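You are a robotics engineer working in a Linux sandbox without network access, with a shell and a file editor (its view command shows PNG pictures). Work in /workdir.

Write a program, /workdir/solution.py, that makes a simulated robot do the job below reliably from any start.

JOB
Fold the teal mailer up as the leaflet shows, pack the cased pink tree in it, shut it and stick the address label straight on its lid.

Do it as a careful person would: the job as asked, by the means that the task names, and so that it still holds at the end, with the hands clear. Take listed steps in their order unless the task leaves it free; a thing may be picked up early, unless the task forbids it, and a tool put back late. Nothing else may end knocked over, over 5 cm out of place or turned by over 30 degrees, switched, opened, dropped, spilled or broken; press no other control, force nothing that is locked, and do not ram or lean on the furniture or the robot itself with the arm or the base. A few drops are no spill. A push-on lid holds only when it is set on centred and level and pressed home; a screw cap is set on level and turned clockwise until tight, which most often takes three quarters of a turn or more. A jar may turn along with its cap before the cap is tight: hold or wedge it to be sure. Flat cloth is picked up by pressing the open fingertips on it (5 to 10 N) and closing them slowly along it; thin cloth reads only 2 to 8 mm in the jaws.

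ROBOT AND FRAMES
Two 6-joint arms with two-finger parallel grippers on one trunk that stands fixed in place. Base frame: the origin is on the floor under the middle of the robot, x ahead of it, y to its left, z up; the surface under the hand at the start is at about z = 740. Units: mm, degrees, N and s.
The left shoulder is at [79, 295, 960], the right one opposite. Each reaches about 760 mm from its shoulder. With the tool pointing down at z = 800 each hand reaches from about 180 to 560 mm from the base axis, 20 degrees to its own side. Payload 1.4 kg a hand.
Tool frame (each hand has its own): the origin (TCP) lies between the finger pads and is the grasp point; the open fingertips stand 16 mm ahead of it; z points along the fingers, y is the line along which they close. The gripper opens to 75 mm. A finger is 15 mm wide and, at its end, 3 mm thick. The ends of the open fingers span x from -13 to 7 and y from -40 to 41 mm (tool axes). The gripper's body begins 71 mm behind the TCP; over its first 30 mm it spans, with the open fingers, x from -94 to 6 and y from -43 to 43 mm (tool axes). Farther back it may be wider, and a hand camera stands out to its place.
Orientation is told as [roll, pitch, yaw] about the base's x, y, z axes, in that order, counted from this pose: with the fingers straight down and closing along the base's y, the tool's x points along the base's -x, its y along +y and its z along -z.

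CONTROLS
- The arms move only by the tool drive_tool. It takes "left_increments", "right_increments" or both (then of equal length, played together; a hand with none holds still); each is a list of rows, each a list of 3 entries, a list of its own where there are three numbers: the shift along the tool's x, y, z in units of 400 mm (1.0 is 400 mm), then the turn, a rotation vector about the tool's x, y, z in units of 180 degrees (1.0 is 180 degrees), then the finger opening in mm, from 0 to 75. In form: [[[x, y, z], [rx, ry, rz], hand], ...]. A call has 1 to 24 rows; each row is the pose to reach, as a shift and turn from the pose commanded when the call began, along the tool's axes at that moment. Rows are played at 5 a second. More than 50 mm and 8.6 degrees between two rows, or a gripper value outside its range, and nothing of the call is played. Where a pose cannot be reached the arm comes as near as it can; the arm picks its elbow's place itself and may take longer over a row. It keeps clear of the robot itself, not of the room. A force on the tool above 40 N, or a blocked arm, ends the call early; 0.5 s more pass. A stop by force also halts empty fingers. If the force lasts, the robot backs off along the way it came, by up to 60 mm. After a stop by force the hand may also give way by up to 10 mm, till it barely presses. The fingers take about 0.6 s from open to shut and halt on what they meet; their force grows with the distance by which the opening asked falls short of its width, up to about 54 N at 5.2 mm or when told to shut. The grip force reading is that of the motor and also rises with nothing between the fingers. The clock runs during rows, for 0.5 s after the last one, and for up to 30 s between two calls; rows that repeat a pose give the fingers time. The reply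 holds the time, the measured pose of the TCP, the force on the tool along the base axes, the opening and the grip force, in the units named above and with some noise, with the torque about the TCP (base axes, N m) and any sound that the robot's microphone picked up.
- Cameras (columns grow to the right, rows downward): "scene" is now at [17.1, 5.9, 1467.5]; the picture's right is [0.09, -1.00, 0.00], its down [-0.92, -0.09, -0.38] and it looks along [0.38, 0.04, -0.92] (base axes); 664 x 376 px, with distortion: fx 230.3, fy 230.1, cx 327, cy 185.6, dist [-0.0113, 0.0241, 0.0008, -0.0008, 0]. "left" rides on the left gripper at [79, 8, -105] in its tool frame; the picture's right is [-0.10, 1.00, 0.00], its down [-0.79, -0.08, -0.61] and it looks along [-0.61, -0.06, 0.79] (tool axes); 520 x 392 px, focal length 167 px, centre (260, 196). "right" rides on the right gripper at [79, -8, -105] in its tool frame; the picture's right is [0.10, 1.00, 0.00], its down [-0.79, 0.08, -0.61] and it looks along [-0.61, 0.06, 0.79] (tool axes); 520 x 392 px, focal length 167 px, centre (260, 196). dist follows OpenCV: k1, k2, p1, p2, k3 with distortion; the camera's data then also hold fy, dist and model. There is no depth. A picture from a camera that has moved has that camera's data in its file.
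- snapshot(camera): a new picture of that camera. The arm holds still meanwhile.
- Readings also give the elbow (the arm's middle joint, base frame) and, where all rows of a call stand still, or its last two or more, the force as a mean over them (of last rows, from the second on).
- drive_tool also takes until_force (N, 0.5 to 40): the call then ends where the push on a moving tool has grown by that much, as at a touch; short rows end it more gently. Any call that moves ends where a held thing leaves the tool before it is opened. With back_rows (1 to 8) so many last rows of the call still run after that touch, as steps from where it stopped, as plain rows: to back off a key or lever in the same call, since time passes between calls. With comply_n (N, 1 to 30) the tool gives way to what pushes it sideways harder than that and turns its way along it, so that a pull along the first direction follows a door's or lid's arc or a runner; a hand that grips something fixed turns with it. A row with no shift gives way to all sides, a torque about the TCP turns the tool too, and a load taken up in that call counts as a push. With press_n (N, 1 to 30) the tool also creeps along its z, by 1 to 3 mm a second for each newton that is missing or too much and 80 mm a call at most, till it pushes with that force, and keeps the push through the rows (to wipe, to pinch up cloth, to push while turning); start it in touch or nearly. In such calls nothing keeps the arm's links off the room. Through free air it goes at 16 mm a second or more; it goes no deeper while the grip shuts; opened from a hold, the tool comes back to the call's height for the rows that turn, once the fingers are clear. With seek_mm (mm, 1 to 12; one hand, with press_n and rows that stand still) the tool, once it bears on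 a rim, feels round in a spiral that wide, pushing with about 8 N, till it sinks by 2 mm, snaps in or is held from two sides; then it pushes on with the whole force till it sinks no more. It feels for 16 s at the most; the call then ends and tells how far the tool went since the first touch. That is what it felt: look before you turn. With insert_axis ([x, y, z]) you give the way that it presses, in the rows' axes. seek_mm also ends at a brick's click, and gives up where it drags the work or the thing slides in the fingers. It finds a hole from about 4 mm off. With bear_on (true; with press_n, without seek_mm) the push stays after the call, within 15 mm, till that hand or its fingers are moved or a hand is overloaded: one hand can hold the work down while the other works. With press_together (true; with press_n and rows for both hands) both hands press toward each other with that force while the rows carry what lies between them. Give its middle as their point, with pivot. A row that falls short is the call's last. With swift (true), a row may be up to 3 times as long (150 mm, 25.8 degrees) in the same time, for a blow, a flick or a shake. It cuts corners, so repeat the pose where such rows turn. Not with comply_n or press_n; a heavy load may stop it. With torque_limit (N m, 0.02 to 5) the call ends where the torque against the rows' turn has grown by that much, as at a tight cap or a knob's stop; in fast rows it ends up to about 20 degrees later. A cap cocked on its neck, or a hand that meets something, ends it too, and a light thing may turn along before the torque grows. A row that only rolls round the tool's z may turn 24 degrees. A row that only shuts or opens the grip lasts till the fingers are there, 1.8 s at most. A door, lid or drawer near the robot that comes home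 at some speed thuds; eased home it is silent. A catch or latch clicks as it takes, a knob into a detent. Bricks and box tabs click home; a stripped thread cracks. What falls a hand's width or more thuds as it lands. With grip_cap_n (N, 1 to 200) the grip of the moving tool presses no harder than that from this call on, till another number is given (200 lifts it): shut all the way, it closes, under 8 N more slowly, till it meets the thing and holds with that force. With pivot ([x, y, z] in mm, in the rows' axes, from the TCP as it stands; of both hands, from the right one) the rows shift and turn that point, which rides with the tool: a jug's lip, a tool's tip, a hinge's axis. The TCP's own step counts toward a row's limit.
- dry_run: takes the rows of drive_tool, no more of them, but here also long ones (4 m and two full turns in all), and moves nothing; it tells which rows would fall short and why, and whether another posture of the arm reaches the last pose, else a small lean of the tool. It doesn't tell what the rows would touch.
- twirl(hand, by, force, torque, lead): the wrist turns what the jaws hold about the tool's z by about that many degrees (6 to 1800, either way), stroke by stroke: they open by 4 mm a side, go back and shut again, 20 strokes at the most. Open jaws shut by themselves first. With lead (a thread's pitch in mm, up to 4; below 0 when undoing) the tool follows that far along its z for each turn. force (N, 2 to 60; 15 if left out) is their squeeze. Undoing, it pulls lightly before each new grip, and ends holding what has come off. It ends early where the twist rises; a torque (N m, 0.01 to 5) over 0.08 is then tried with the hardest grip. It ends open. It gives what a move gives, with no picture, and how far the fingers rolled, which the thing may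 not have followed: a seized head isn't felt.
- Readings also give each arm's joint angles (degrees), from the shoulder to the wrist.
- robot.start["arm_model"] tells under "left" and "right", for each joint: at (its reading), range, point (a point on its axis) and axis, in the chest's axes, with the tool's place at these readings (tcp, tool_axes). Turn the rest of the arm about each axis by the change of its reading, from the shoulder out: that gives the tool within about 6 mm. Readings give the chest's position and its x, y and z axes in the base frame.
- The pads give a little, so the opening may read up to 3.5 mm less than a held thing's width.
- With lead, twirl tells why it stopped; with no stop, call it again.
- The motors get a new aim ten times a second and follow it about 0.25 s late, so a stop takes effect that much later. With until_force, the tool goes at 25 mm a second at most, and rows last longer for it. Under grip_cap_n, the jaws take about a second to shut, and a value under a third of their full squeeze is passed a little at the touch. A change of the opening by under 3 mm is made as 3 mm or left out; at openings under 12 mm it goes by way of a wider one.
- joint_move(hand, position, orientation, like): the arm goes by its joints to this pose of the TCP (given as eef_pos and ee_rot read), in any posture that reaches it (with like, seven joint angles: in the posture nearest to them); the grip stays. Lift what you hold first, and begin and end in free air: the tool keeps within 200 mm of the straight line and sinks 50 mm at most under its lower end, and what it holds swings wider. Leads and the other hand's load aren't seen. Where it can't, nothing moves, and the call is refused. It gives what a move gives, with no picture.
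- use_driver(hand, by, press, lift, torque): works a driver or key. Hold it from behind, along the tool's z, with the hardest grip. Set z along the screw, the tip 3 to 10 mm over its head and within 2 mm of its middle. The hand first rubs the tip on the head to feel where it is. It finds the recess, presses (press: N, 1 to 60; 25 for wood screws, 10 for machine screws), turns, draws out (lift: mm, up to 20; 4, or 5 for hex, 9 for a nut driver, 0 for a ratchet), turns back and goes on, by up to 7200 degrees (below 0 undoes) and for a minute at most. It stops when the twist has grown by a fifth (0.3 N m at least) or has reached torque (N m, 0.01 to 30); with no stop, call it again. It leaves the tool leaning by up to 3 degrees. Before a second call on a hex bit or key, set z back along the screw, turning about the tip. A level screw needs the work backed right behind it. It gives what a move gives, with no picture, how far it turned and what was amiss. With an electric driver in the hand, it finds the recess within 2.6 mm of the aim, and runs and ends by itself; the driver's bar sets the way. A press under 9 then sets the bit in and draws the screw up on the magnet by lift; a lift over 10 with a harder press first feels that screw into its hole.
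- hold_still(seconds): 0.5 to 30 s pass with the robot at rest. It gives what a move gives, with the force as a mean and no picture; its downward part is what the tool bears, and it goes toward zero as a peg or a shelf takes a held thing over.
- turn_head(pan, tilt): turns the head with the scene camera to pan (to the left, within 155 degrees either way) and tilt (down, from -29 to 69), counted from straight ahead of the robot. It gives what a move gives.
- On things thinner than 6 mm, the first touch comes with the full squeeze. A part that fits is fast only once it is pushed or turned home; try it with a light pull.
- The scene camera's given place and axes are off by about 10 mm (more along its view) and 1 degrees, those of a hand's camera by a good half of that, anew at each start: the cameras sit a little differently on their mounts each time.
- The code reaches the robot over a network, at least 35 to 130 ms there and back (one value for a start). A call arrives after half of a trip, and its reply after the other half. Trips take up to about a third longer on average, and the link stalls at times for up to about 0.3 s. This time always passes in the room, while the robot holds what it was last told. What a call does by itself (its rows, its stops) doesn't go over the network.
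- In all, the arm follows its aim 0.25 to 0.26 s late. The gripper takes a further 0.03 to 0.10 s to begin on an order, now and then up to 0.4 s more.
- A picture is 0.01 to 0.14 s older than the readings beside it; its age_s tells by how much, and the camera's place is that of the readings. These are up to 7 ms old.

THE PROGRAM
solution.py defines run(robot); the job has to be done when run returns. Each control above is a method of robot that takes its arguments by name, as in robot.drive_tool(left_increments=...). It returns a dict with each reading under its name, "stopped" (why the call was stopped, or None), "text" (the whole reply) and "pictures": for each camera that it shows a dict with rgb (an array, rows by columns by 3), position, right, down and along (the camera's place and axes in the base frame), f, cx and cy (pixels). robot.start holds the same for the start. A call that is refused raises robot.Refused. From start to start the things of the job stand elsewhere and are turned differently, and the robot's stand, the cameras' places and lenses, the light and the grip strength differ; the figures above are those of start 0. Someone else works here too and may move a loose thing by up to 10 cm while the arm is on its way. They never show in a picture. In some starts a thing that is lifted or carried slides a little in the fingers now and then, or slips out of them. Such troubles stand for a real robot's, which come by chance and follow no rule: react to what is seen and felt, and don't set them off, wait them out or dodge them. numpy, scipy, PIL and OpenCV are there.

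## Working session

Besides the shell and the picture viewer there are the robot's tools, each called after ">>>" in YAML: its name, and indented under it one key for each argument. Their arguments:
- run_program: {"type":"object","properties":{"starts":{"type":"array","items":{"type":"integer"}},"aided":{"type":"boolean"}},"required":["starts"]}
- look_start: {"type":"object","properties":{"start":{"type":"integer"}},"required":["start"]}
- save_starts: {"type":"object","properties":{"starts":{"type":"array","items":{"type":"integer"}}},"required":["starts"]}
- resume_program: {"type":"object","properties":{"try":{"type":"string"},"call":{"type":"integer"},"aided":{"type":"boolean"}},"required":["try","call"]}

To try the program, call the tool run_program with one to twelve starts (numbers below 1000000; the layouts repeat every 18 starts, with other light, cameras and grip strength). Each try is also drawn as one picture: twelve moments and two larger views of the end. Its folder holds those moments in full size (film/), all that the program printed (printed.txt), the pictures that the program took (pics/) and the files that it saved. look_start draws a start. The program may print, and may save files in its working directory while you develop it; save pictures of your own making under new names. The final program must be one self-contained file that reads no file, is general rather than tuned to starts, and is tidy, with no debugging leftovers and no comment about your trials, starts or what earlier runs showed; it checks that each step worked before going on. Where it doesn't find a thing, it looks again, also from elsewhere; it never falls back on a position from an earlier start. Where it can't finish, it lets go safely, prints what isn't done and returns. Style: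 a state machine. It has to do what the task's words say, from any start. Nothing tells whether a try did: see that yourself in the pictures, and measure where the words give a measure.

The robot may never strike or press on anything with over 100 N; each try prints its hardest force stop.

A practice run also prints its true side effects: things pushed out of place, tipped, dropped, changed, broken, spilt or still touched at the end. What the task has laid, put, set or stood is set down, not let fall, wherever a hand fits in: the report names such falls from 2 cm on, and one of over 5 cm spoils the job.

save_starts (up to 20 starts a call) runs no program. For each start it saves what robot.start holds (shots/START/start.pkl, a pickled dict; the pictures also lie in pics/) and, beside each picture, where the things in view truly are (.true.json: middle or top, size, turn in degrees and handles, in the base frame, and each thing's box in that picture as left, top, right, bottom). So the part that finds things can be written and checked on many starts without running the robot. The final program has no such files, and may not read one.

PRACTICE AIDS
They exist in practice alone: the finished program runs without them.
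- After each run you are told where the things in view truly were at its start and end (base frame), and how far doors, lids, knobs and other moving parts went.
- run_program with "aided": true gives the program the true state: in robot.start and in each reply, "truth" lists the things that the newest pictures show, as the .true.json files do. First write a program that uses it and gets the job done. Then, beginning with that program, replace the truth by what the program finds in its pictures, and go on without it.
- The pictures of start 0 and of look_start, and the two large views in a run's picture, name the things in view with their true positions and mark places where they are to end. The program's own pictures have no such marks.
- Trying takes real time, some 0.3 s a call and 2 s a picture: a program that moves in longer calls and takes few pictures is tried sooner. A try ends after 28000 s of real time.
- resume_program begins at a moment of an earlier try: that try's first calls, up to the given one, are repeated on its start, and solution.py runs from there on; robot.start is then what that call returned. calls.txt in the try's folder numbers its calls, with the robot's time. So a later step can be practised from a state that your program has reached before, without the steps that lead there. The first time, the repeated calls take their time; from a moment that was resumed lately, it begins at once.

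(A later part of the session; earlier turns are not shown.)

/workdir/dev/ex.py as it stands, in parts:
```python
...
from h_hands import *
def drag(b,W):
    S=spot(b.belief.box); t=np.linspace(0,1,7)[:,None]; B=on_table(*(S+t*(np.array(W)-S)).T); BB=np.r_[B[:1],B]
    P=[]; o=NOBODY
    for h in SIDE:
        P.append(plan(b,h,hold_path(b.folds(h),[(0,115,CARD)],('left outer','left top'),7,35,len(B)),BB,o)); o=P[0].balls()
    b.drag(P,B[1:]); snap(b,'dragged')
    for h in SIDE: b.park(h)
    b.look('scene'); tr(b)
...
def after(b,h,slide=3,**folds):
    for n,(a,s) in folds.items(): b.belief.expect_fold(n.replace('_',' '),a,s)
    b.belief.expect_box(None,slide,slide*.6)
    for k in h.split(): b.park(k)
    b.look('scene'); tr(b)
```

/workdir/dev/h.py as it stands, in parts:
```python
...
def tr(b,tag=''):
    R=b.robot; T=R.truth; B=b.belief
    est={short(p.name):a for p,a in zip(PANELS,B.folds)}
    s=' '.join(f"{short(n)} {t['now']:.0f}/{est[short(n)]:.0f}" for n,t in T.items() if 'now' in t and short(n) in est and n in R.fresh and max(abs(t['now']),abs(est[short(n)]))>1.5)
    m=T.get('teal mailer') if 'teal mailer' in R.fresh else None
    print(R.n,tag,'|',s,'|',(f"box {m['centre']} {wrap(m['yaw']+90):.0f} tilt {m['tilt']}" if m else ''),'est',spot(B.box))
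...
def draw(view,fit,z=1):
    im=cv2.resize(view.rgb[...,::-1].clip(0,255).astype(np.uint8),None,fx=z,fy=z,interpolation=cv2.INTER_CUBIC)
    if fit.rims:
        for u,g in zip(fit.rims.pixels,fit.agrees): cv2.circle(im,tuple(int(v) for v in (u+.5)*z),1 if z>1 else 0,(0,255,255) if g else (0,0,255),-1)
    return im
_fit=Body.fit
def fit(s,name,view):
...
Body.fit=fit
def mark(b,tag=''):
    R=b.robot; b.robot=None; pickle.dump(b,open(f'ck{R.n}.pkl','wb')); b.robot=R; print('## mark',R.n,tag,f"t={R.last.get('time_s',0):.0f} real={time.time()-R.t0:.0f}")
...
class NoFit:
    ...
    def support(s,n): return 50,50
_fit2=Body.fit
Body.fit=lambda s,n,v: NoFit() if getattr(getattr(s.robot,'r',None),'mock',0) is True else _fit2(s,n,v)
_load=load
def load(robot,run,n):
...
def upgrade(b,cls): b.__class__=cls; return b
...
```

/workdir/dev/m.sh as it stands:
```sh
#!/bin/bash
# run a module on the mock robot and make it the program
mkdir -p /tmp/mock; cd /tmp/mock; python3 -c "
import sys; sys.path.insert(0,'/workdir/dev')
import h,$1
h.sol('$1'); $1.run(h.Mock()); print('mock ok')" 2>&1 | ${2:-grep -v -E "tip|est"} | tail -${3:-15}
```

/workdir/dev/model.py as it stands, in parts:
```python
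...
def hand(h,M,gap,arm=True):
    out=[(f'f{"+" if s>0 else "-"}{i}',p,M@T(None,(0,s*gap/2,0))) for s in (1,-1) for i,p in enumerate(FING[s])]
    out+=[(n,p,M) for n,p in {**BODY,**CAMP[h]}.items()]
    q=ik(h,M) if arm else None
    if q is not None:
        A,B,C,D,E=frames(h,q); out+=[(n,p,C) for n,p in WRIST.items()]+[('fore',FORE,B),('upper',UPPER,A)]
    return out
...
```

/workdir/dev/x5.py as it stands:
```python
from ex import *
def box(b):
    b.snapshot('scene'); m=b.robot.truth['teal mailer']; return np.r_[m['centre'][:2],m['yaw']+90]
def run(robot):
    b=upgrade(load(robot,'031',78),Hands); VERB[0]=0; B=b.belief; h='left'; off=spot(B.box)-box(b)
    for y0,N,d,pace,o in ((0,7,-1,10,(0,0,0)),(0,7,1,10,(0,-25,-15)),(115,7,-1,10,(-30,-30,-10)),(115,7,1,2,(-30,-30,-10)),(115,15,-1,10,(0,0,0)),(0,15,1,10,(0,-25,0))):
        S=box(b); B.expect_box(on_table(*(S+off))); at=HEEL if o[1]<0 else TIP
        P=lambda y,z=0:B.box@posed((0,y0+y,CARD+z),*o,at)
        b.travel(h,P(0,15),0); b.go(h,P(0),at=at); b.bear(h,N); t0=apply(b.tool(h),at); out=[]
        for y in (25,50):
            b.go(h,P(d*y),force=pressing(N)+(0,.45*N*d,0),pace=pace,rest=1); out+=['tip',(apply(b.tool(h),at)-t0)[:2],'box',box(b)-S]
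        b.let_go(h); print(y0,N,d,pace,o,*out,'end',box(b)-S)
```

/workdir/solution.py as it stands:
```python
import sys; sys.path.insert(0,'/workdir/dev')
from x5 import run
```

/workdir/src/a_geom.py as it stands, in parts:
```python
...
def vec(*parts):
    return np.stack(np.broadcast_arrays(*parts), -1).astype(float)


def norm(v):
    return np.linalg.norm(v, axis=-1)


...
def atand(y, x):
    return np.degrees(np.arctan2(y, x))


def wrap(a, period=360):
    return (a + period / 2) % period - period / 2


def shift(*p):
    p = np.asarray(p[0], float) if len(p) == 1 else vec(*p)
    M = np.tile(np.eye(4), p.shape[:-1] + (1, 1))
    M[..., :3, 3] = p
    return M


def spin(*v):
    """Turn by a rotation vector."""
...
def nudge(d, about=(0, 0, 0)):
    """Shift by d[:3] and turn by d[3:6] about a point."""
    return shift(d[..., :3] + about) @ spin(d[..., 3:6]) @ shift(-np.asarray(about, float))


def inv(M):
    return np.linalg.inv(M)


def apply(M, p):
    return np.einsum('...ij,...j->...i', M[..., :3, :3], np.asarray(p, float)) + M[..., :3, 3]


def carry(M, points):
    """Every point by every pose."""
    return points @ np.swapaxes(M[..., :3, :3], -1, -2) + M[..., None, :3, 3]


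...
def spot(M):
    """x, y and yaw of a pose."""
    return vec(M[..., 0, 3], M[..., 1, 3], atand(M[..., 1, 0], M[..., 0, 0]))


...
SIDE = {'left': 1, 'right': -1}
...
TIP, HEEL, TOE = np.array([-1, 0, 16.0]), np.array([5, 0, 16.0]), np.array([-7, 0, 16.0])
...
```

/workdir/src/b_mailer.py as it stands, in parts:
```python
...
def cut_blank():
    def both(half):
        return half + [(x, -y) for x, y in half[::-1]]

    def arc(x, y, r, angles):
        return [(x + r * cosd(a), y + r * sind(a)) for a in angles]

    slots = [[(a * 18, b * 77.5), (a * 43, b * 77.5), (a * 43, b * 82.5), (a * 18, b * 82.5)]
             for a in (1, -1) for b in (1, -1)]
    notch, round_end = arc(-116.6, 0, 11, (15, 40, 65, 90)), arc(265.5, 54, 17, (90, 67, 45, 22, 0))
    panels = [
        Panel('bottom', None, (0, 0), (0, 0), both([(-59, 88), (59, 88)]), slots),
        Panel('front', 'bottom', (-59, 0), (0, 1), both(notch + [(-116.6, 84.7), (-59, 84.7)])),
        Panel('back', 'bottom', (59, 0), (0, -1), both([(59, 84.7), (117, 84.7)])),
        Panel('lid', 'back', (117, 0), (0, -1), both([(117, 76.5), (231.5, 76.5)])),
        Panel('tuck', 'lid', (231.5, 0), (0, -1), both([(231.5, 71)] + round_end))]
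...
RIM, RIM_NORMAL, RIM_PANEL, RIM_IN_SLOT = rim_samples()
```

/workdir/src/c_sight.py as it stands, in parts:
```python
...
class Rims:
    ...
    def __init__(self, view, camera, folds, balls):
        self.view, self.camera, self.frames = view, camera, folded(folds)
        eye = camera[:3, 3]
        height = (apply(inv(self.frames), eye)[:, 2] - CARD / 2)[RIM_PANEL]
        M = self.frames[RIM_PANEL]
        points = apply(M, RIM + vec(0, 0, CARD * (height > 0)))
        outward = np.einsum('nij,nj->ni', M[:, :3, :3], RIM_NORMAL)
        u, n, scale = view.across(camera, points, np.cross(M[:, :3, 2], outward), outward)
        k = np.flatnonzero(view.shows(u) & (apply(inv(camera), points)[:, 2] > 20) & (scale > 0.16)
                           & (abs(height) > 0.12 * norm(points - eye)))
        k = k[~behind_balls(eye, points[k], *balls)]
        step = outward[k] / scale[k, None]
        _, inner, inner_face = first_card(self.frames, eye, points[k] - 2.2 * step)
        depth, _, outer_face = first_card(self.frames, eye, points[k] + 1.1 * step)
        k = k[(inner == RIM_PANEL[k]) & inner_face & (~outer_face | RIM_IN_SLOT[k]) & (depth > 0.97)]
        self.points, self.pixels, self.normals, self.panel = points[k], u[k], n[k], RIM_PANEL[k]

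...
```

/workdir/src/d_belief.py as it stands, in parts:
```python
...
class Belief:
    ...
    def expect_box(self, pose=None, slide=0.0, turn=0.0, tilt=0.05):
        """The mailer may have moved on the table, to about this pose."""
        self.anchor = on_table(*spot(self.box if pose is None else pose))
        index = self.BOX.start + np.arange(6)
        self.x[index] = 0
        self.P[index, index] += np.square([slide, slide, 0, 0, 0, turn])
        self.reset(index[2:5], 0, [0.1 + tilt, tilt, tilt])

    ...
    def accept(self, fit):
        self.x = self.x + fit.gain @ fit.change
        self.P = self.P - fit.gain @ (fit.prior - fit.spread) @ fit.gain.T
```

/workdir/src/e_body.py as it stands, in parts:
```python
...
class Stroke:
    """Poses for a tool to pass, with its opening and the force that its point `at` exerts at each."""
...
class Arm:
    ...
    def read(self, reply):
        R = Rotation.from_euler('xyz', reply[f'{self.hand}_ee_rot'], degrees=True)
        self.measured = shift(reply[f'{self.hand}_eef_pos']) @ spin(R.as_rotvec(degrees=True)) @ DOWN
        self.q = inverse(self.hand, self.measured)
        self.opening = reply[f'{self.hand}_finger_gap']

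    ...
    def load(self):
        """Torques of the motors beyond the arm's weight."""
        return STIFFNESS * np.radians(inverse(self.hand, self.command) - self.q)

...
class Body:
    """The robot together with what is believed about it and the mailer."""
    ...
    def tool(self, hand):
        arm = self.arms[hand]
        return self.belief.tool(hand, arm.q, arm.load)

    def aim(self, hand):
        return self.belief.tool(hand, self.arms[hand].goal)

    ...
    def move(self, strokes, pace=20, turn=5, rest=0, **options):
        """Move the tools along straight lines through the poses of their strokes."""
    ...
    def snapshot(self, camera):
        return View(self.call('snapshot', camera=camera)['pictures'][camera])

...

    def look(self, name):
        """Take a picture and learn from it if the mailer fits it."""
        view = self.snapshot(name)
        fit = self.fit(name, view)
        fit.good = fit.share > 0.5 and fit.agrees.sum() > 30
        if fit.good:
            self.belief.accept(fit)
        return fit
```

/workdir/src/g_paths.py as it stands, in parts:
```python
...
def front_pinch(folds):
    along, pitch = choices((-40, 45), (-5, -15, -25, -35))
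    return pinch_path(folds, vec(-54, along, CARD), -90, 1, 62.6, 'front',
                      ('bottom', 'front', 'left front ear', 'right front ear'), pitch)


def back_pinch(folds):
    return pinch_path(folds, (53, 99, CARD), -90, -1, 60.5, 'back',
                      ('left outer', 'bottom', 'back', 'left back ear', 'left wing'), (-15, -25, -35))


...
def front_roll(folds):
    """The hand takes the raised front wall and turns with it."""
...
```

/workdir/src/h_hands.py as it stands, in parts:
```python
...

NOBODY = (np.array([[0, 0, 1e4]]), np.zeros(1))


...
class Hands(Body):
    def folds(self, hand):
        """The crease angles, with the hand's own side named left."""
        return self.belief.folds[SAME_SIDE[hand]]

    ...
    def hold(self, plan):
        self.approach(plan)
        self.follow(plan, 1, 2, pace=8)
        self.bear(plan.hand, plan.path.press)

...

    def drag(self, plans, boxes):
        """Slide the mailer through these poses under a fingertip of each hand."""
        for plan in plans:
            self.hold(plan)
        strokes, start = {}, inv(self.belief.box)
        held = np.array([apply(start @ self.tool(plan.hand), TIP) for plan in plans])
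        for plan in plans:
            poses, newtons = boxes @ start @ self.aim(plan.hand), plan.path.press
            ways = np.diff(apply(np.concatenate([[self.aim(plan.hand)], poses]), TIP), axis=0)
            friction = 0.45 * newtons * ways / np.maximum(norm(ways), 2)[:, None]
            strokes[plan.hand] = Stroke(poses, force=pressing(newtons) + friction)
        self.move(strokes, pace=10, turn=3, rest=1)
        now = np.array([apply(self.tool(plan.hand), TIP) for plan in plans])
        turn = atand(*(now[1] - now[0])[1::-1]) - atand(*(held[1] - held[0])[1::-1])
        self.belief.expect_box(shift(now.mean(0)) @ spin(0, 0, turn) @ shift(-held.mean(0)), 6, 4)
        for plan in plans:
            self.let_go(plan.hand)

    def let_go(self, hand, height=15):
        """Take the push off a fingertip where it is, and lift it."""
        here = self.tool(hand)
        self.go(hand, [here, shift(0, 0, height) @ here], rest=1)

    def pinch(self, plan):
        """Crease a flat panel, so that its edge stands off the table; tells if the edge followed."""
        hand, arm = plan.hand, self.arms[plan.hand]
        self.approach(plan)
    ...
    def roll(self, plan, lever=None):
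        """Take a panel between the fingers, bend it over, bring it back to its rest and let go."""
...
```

```bash
cd /workdir; python3 - <<'E'
p='/workdir/src/e_body.py'; s=open(p).read()
s=s[:s.index("    def look(self")]+'''    def look(self, name, view=None):
        """Learn from a picture if the mailer fits it; a poor fit is tried again from other first guesses."""
        view, belief = view or self.snapshot(name), self.belief
        prior, best = belief.x, None
        loose = np.r_[belief.BOX, belief.FOLDS]
        for attempt in range(7):
            belief.x = prior.copy()
            if attempt:
                belief.x[loose] += self.random.multivariate_normal(0 * loose, 2 * belief.P[np.ix_(loose, loose)])
            for _ in range(3):
                fit = self.fit(name, view)
                fit.start, step = belief.x, fit.gain @ fit.change
                if abs(step).max() < 3:
                    break
                belief.x = belief.x + step
            if best is None or fit.share * fit.agrees.sum() > 1.1 * best.share * best.agrees.sum():
                best = fit
            if best.share > 0.75:
                break
        best.good = best.share > 0.5 and best.agrees.sum() > 30
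        belief.x = best.start if best.good else prior
        if best.good:
            belief.accept(best)
        return best
'''
open(p,'w').write(s)
p='/workdir/src/b_mailer.py'; s=open(p).read()
s=s.replace("[[(a * 18, b * 77.5), (a * 43, b * 77.5), (a * 43, b * 82.5), (a * 18, b * 82.5)]","[[(a * 18.6, b * 78.2), (a * 43.3, b * 78.2), (a * 43.3, b * 82.9), (a * 18.6, b * 82.9)]")
open(p,'w').write(s)
p='/workdir/src/c_sight.py'; s=open(p).read()
s=s.replace("(~outer_face | RIM_IN_SLOT[k]) & (depth > 0.97)]","(~outer_face | RIM_IN_SLOT[k] & (scale[k] > 0.5))\n              & (depth > 0.97)]")
open(p,'w').write(s)
p='/workdir/src/h_hands.py'; s=open(p).read()
a=s.index("    def drag("); b=s.index("    def let_go(")
s=s[:a]+'''    def drag(self, plans, boxes):
        """Slide the mailer through these poses under a fingertip of each hand. The tips slip a little,
        so each part of the way begins with a look."""
        for plan in plans:
            self.hold(plan)
        for i, box in enumerate([*boxes, boxes[-1], boxes[-1]]):
            start, strokes = self.belief.box, {}
            miss = spot(inv(start) @ box)
            if i >= len(boxes) and norm(miss * (1, 1, 2.5)) < 7:
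                break
            tips = np.array([apply(self.tool(plan.hand), TIP) for plan in plans])
            for plan, tip, way in zip(plans, tips, (carry(box @ inv(start), tips) - tips) / FOLLOWED):
                pose = shift(way) @ nudge(vec(0, 0, 0, 0, 0, miss[2]), apply(self.aim(plan.hand), TIP))
                force = plan.path.press * (0.5 * way / max(norm(way), 8) - (0, 0, 1))
                strokes[plan.hand] = Stroke([self.aim(plan.hand), pose @ self.aim(plan.hand)], force=force)
            self.move(strokes, pace=10, turn=3, rest=1)
            moved = tips + FOLLOWED * (np.array([apply(self.tool(plan.hand), TIP) for plan in plans]) - tips)
            turn = wrap(atand(*(moved[1] - moved[0])[1::-1]) - atand(*(tips[1] - tips[0])[1::-1]))
            self.belief.expect_box(shift(moved.mean(0)) @ spin(0, 0, turn) @ shift(-tips.mean(0)) @ start, 4, 2.5)
            if not any(self.look(camera).good for camera in ('scene', *SIDE)):
                break
        for plan in plans:
            self.let_go(plan.hand)
        self.belief.expect_box(None, 2, 1)

'''+s[b:]
s=s.replace("NOBODY = (np.array([[0, 0, 1e4]]), np.zeros(1))","NOBODY = (np.array([[0, 0, 1e4]]), np.zeros(1))\nFOLLOWED = 0.8   # share of a dragging fingertip's way that the card follows")
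open(p,'w').write(s)
p='/workdir/dev/h.py'; s=open(p).read()
a=s.index("_fit=Body.fit"); b=s.index("def mark(")
s=s[:a]+'''_look=Body.look
def look(s,name,view=None):
    R=s.robot
    if not isinstance(R,Logged): return _look(s,name,view)
    view=view or s.snapshot(name)
    if getattr(R.r,'mock',0) is True: return NoFit()
    s.robot=None; pickle.dump((s,name,view,R.truth,R.fresh),open(f'fit{R.n:03d}.pkl','wb')); s.robot=R
    f=_look(s,name,view)
    cv2.imwrite(f'fit{R.n:03d}_{name}.jpg',draw(view,f,2))
    if VERB[0] or f.share<.6: print('   fit',R.n,name,f'{f.share:.2f}',f.agrees.sum())
    if VERB[0]: tr(s)
    return f
VERB=[1]
Body.look=look
'''+s[b:]
s=s.replace('''_fit2=Body.fit
Body.fit=lambda s,n,v: NoFit() if getattr(getattr(s.robot,'r',None),'mock',0) is True else _fit2(s,n,v)
''','')
open(p,'w').write(s)
E
sed -i 's/t=np.linspace(0,1,7)\[:,None\]; B=on_table/t=np.linspace(0,1,2+int(norm((np.array(W)-S)*(1,1,2.2))\/35))[:,None]; B=on_table/' dev/ex.py
cat > dev/x4.py <<'E'
from ex import *
def run(robot):
    b=upgrade(load(robot,'031',78),Hands); VERB[0]=1; B=b.belief
    h='left'; drag(b,(400,-70,0)); drag(b,(402,-70,30)); mark(b); VERB[0]=0
    print(b.pinch(plan(b,h,front_pinch(b.folds(h))))); after(b,h,4,front=(28,8)); mark(b)
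    b.roll(plan(b,h,front_roll(b.folds(h)))); after(b,h,6,front=(80,6)); mark(b)
    print(b.pinch(plan(b,h,back_pinch(b.folds(h))))); after(b,h,4,back=(25,8),left_back_ear=(8,8),lid=(0,2)); mark(b)
E
cd dev; ./m.sh x4 "" 25 | grep -v fit | tail -12; cat > t16.py <<'E'
from ex import *
def refit(run,n):
    b,name,view,T,fr=pickle.load(open(glob.glob(f'/workdir/runs/{run}*/fit{n:03d}.pkl')[0],'rb')); return b,name,view,T,fr
if __name__=='__main__':
  for n in (122,142):
    b,name,view,T,fr=refit('031',n); t=time.time(); f=b.look(name,view); print(f.share,spot(b.belief.box),T['teal mailer']['centre'],T['teal mailer']['yaw']+90,time.time()-t)
E
python3 t16.py
```

```text
plan left slack 6.4 cost 0.3 [[-90.0, -30.0, 10.0], [-90.0, -30.0, 10.0]]
plan right slack 6.4 cost 0.3 [[45.0, -30.0, -10.0], [45.0, -30.0, -10.0]]
## mark 138  t=69 real=4
plan left slack 2.0 cost 0.4 [[-90.0, -35.0, 3.0], [-90.0, -35.0, -55.0]]
False
## mark 157  t=101 real=5
plan left slack 5.2 cost 0.3 [[-90.0, -35.0, 40.0], [-90.0, -35.0, 4.0]]
## mark 175  t=143 real=6
plan left slack 2.1 cost 0.4 [[-90.0, -25.0, -3.0], [-90.0, -25.0, 55.0]]
False
## mark 197  t=176 real=6
mock ok
0.9603340292275574 [411.9 -63.8  14.4] [410.0, -58.0, 742.0] 15.0 0.556250810623169
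0.9665970772442589 [415.4 -56.8  13.2] [413.0, -56.0, 742.0] 13.0 0.36315202713012695
```

```bash
cd /workdir; ls; ls src dev runs | head -120; wc -l src/*.py dev/*.py; cat solution.py
```

```text
dev
pics
runs
shots
solution.py
src
start0
w
dev:
__pycache__
ex.py
exp_calib.py
h.py
kin.py
lib0.py
m.sh
model.py
mont.py
see.py
show.sh
t1.py
t10.py
t11.py
t12.py
t13.py
t14.py
t15.py
t16.py
t2.py
t3.py
t4.py
t5.py
t6.py
t7.py
t8.py
t9.py
top.py
vis0.py
x1.py
x2.py
x3.py
x4.py
x5.py

runs:
002_start14
003_start8
004_start8
005_start8
006_start8
007_start8
008_start8
009_start8
010_start8
011_start8
012_start8
013_start8
014_start8
015_start8
016_start6
017_start6
018_start6
019_start6
020_start6
021_start8
022_start10
022_start8
023_start8
024_start10
024_start8
025_start8
026_start8
027_start8
028_start8
029_start8
030_start8
031_start8
032_start8
033_start8

src:
__pycache__
a_geom.py
b_mailer.py
c_sight.py
d_belief.py
e_body.py
f_plan.py
g_paths.py
h_hands.py
   198 src/a_geom.py
   100 src/b_mailer.py
   254 src/c_sight.py
    96 src/d_belief.py
   277 src/e_body.py
   115 src/f_plan.py
   114 src/g_paths.py
   131 src/h_hands.py
    54 dev/ex.py
    36 dev/exp_calib.py
    99 dev/h.py
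    59 dev/kin.py
    88 dev/lib0.py
   109 dev/model.py
    15 dev/mont.py
   118 dev/see.py
    21 dev/t1.py
    18 dev/t10.py
    17 dev/t11.py
    14 dev/t12.py
    17 dev/t13.py
    15 dev/t14.py
     8 dev/t15.py
     6 dev/t16.py
    20 dev/t2.py
     9 dev/t3.py
    30 dev/t4.py
    11 dev/t5.py
    22 dev/t6.py
    42 dev/t7.py
    20 dev/t8.py
    34 dev/t9.py
    16 dev/top.py
    34 dev/vis0.py
    22 dev/x1.py
    26 dev/x2.py
    17 dev/x3.py
     7 dev/x4.py
    12 dev/x5.py
  2301 total
import sys; sys.path.insert(0,'/workdir/dev')
from x4 import run
```

```bash
cd /workdir; cat src/a_geom.py src/b_mailer.py
```

```text
import numpy as np
from scipy.spatial.transform import Rotation

# ---------------------------------------------------------------------------
# Poses: 4 x 4 matrices in mm and degrees; every function takes stacks of them
# ---------------------------------------------------------------------------

TABLE = 740.0
DOWN = np.diag([-1.0, 1.0, -1.0, 1.0])


def vec(*parts):
    return np.stack(np.broadcast_arrays(*parts), -1).astype(float)


def norm(v):
    return np.linalg.norm(v, axis=-1)


def unit(v):
    return v / np.maximum(norm(v), 1e-9)[..., None]


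def sind(a):
    return np.sin(np.radians(a))


def cosd(a):
    return np.cos(np.radians(a))


def atand(y, x):
    return np.degrees(np.arctan2(y, x))


def wrap(a, period=360):
    return (a + period / 2) % period - period / 2


def shift(*p):
    p = np.asarray(p[0], float) if len(p) == 1 else vec(*p)
    M = np.tile(np.eye(4), p.shape[:-1] + (1, 1))
    M[..., :3, 3] = p
    return M


def spin(*v):
    """Turn by a rotation vector."""
    v = np.asarray(v[0], float) if len(v) == 1 else vec(*v)
    M = shift(0 * v)
    R = Rotation.from_rotvec(np.radians(v).reshape(-1, 3)).as_matrix()
    M[..., :3, :3] = R.reshape(v.shape + (3,))
    return M


def rotvec(M):
    v = Rotation.from_matrix(M[..., :3, :3].reshape(-1, 3, 3)).as_rotvec(degrees=True)
    return v.reshape(M.shape[:-2] + (3,))


def nudge(d, about=(0, 0, 0)):
    """Shift by d[:3] and turn by d[3:6] about a point."""
    return shift(d[..., :3] + about) @ spin(d[..., 3:6]) @ shift(-np.asarray(about, float))


def inv(M):
    return np.linalg.inv(M)


def apply(M, p):
    return np.einsum('...ij,...j->...i', M[..., :3, :3], np.asarray(p, float)) + M[..., :3, 3]


def carry(M, points):
    """Every point by every pose."""
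    return points @ np.swapaxes(M[..., :3, :3], -1, -2) + M[..., None, :3, 3]


def blend(A, B, t):
    t = np.asarray(t, float)[..., None]
    return shift(t * (B[:3, 3] - A[:3, 3])) @ A @ spin(t * rotvec(inv(A) @ B))


def on_table(x, y, yaw):
    return shift(x, y, TABLE) @ spin(0, 0, yaw)


def spot(M):
    """x, y and yaw of a pose."""
    return vec(M[..., 0, 3], M[..., 1, 3], atand(M[..., 1, 0], M[..., 0, 0]))


# ---------------------------------------------------------------------------
# The arms
# ---------------------------------------------------------------------------

SIDE = {'left': 1, 'right': -1}
HAND = {1: 'left', -1: 'right'}
OTHER = {'left': 'right', 'right': 'left'}
Q_MIN = np.array([-148, -88, 2, -88, 2, -118.0])
Q_MAX = np.array([173, 118, 175, 88, 178, 118.0])
STIFFNESS = np.array([75, 70, 80, 22, 17, 12.0])        # N m / rad of the motors
FLEX = np.array([0, 0.05, 0.06, 0.15, 0.3, 0.1])        # degrees / N m behind the encoders
FRICTION = np.array([0.08, 0.25, 0.18, 0.1, 0.12, 0.1])  # degrees that a joint trails
MASSES = [(1.2, (0, 0, 140)), (1.0, (130, 0, 50)), (0.45, (20, 0, -50)), (0.4, (0, 0, -30)),
          (0.55, (-35, 0, -75))]
UPPER_ARM, FOREARM, FOREARM_RISE = 264.0, np.hypot(245, 60), atand(60, 245)
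WRIST_CENTRE = np.array([-44, 0, -166.3])


def shoulder(hand):
    return np.array([60, 300 * SIDE[hand], 960.0])


def links(hand, q):
    """Frames of the upper arm, the forearm, the two wrist links and the tool."""
    s, q = SIDE[hand], np.moveaxis(q, -1, 0)
    upper = shift(shoulder(hand)) @ spin(0, 0, -s * q[0]) @ shift(20, 0, 0) @ spin(0, q[1], 0)
    fore = upper @ shift(0, 0, UPPER_ARM) @ spin(0, q[2] - 90, 0)
    wrist = fore @ shift(245, 0, 60) @ spin(0, q[3] - 90, 0)
    yoke = wrist @ shift(0, 0, -74) @ spin(s * (q[4] - 90), 0, 0)
    return upper, fore, wrist, yoke, yoke @ spin(0, 0, s * q[5]) @ DOWN @ shift(-WRIST_CENTRE)


def forward(hand, q):
    return links(hand, q)[-1]


def inverse(hand, M):
    """Joint angles for a tool pose; far outside their range where there are none."""
    w = apply(M, WRIST_CENTRE) - shoulder(hand)
    heading = atand(w[..., 1], w[..., 0])
    R = spin(0, 0, -heading) @ M @ DOWN
    pitch, twist = atand(R[..., 0, 2], R[..., 2, 2]), atand(R[..., 1, 0], R[..., 1, 1])
    roll = -np.degrees(np.arcsin(np.clip(R[..., 1, 2], -1, 1)))
    out, up = norm(w[..., :2]) - 20 + 74 * sind(pitch), w[..., 2] + 74 * cosd(pitch)
    span = np.hypot(out, up)
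    k = (UPPER_ARM ** 2 + span ** 2 - FOREARM ** 2) / (2 * UPPER_ARM * span)
    lift = atand(out, up) - np.degrees(np.arccos(np.clip(k, -1, 1)))
    droop = FOREARM_RISE - atand(up - UPPER_ARM * cosd(lift), out - UPPER_ARM * sind(lift))
    elbow = droop - lift + 90 - 500 * np.maximum(k - 1, 0)
    s = SIDE[hand]
    return vec(-s * heading, lift, elbow, pitch - droop + 90, 90 + s * roll, s * twist)


def joint_margin(q):
    """Degrees to the nearest joint limit; a stretched elbow counts as one."""
    stretch = (q[..., 2] - FOREARM_RISE - 12) / 2
    return np.minimum(np.minimum(q - Q_MIN, Q_MAX - q).min(-1), stretch)


def levers(hand, q, point, count=6):
    """Metres that a point moves per radian of each joint."""
    s = SIDE[hand]
    F = links(hand, q)
    axes = [np.array([0, 0, -s]), F[0][..., :3, 1], F[1][..., :3, 1], F[2][..., :3, 1],
            s * F[3][..., :3, 0], s * F[3][..., :3, 2]]
    origins = [shoulder(hand)] + [F[i][..., :3, 3] for i in (0, 1, 2, 3, 3)]
    return np.stack([np.cross(a, point - o) * (i < count) / 1000
                     for i, (a, o) in enumerate(zip(axes, origins))], -2)


def weight_torque(hand, q):
    return sum(9.81 * mass * levers(hand, q, apply(F, centre), i + 2)[..., 2]
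               for i, (F, (mass, centre)) in enumerate(zip(links(hand, q), MASSES)))


# Points of the tool: the middle of the shut fingertips and their two corners.
TIP, HEEL, TOE = np.array([-1, 0, 16.0]), np.array([5, 0, 16.0]), np.array([-7, 0, 16.0])


def posed(point, yaw=0, pitch=0, roll=0, at=TIP):
    """Tool pose with its point `at` on `point`. Unturned, the fingers point down and close along y
    with the camera toward -x; pitch leans the hand toward +x and roll toward -y."""
    return shift(point) @ spin(0, 0, yaw) @ spin(roll, 0, 0) @ spin(0, pitch, 0) @ DOWN @ shift(-at)


FINGER_BALLS = np.array([(x, y, z, r) for z, y, r, xs in (
    (13, 0, 3.5, (3, -5)), (5, 0, 4.5, (2, -7, -14)), (-6, 1, 6, (1, -10, -21)),
    (-19, 3, 8, (0, -14, -27)), (-34, 6, 10, (-2, -20, -37)), (-52, 11, 13, (-4, -24, -44, -64)))
    for x in xs], float)
BODY_BALLS = np.array(
    [(x, y, -74, 15) for x in (-6, -31, -56, -81) for y in (-31, -10, 10, 31)]
    + [(-82, 0, -93, 17)] + [(-44, 0, z, 33) for z in (-105, -135, -165)]
    + [(x, 0, -113, 13) for x in (0, 20, 40, 60)] + [(86, 0, -114, 25)], float)
ARM_BALLS = [np.array([(0, 0, z, 48) for z in (50, 100, 155, 210, 264)], float),
             np.array([(x, 0, 57, 42) for x in (10, 60, 110, 160, 205)], float),
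             np.array([(5, 0, -8, 48), (45, 0, -74, 35), (78, 0, -74, 35)], float)]
FINGERS = 2 * len(FINGER_BALLS)


def arm_balls(hand, q, gap):
    """Centres and radii of balls that cover an arm, the fingers first."""
    F = links(hand, q)
    parts = [(F[-1] @ shift(0, s * np.asarray(gap) / 2, 0), FINGER_BALLS * (1, s, 1, 1)) for s in (1, -1)]
    parts += [(F[-1], BODY_BALLS), *zip(F, ARM_BALLS)]
    return (np.concatenate([carry(M, balls[:, :3]) for M, balls in parts], -2),
            np.concatenate([balls[:, 3] for _, balls in parts]))
import cv2
from a_geom import *

# ---------------------------------------------------------------------------
# The mailer. Its frame lies on the table under the middle of its bottom, x toward the lid.
# ---------------------------------------------------------------------------

CARD = 2.6


class Panel:
    """A flat piece of card that turns about a crease on its parent; angles count from flat."""

    def __init__(self, name, parent, pivot, axis, outline, holes=()):
        self.name, self.parent = name, parent
        self.pivot, self.axis = np.array([*pivot, CARD / 2]), np.array([*axis, 0.0])
        self.rings = [np.array(ring, float) for ring in (outline, *holes)]
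        hull = cv2.convexHull(self.rings[0].astype(np.float32))[:, 0].astype(float)
        step = unit(np.roll(hull, -1, 0) - hull)
        normal = np.c_[step[:, 1], -step[:, 0]]
        self.sides = np.c_[normal, 0 * hull[:, 0], -(normal * hull).sum(1)]
        self.planes = np.vstack([(0, 0, 1, -CARD), (0, 0, -1, 0), self.sides])
        self.corners = np.c_[hull, np.full(len(hull), CARD / 2)]


def cut_blank():
    def both(half):
        return half + [(x, -y) for x, y in half[::-1]]

    def arc(x, y, r, angles):
        return [(x + r * cosd(a), y + r * sind(a)) for a in angles]

    slots = [[(a * 18.6, b * 78.2), (a * 43.3, b * 78.2), (a * 43.3, b * 82.9), (a * 18.6, b * 82.9)]
             for a in (1, -1) for b in (1, -1)]
    notch, round_end = arc(-116.6, 0, 11, (15, 40, 65, 90)), arc(265.5, 54, 17, (90, 67, 45, 22, 0))
    panels = [
        Panel('bottom', None, (0, 0), (0, 0), both([(-59, 88), (59, 88)]), slots),
        Panel('front', 'bottom', (-59, 0), (0, 1), both(notch + [(-116.6, 84.7), (-59, 84.7)])),
        Panel('back', 'bottom', (59, 0), (0, -1), both([(59, 84.7), (117, 84.7)])),
        Panel('lid', 'back', (117, 0), (0, -1), both([(117, 76.5), (231.5, 76.5)])),
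        Panel('tuck', 'lid', (231.5, 0), (0, -1), both([(231.5, 71)] + round_end))]
    ear = [(61.9, 84.7), (61.9, 134), (65.5, 138.1), (98, 138.1), (107.8, 123), (111.8, 112), (114.5, 84.7)]
    wing = [(119, 76.5), (121.7, 87.5), (126.3, 95), (131.5, 100.8), (168, 124.9), (207.6, 124.7), (224.6, 76.5)]
    for side, s in SIDE.items():
        for name, parent, crease, outline in (
                ('front ear', 'front', 84.7, [(-x, y) for x, y in ear]),
                ('back ear', 'back', 84.7, ear),
                ('outer', 'bottom', 88.2, [(-59.2, 88), (-59.2, 145.5), (59.2, 145.5), (59.2, 88)]),
                ('top', f'{side} outer', 146.1, [(-55.3, 145.5), (-55.3, 152.5), (55.3, 152.5), (55.3, 145.5)]),
                ('inner', f'{side} top', 153, [(-55.3, 152.5), (-52.5, 208.5), (52.5, 208.5), (55.3, 152.5)]),
                ('wing', 'lid', 76.5, wing)):
            panels.append(Panel(f'{side} {name}', parent, (0, s * crease), (s, 0),
                                [(x, s * y) for x, y in outline]))
    return panels


PANELS = cut_blank()
INDEX = {panel.name: i for i, panel in enumerate(PANELS)}
RIDES_ON = np.eye(len(PANELS), dtype=bool)
for _i, _panel in enumerate(PANELS[1:], 1):
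    RIDES_ON[_i] |= RIDES_ON[INDEX[_panel.parent]]


def folded(folds):
    """Poses of all panels, each from its place in the flat blank, for these crease angles."""
    own = (shift([p.pivot for p in PANELS]) @ spin(np.array([p.axis for p in PANELS]) * folds[:, None])
           @ shift([-p.pivot for p in PANELS]))
    for i, panel in enumerate(PANELS[1:], 1):
        own[i] = own[INDEX[panel.parent]] @ own[i]
    return own


def card_distance(frames, points):
    """Distance from points to each panel, the panels first."""
    result = []
    for panel, M in zip(PANELS, inv(frames)):
        local = apply(M, points)
        beside = (local @ panel.sides[:, :3].T + panel.sides[:, 3]).max(-1)
        above = abs(local[..., 2] - CARD / 2) - CARD / 2
        result.append(np.hypot(np.maximum(beside, 0), np.maximum(above, 0)))
    return np.array(result)


def rim_samples(step=3.0):
    """Points along the rims of the panels, with their outward normals, panels and rings."""
    rows = []
    for i, panel in enumerate(PANELS):
        for r, ring in enumerate(panel.rings):
            ends = np.roll(ring, -1, 0)
            outward = np.sign((ring[:, 0] * ends[:, 1] - ring[:, 1] * ends[:, 0]).sum()) * (-1 if r else 1)
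            for a, b in zip(ring, ends):
                length, t = norm(b - a), unit(b - a)
                count = max(1, int((length - 2) / step))
                for d in (np.arange(count) + 0.5) / count * max(length - 2, 0) + min(1, length / 2):
                    rows.append((*(a + t * d), 0, outward * t[1], -outward * t[0], 0, i, r))
    rows = np.array(rows)
    return rows[:, :3], rows[:, 3:6], rows[:, 6].astype(int), rows[:, 7] > 0


RIM, RIM_NORMAL, RIM_PANEL, RIM_IN_SLOT = rim_samples()
```

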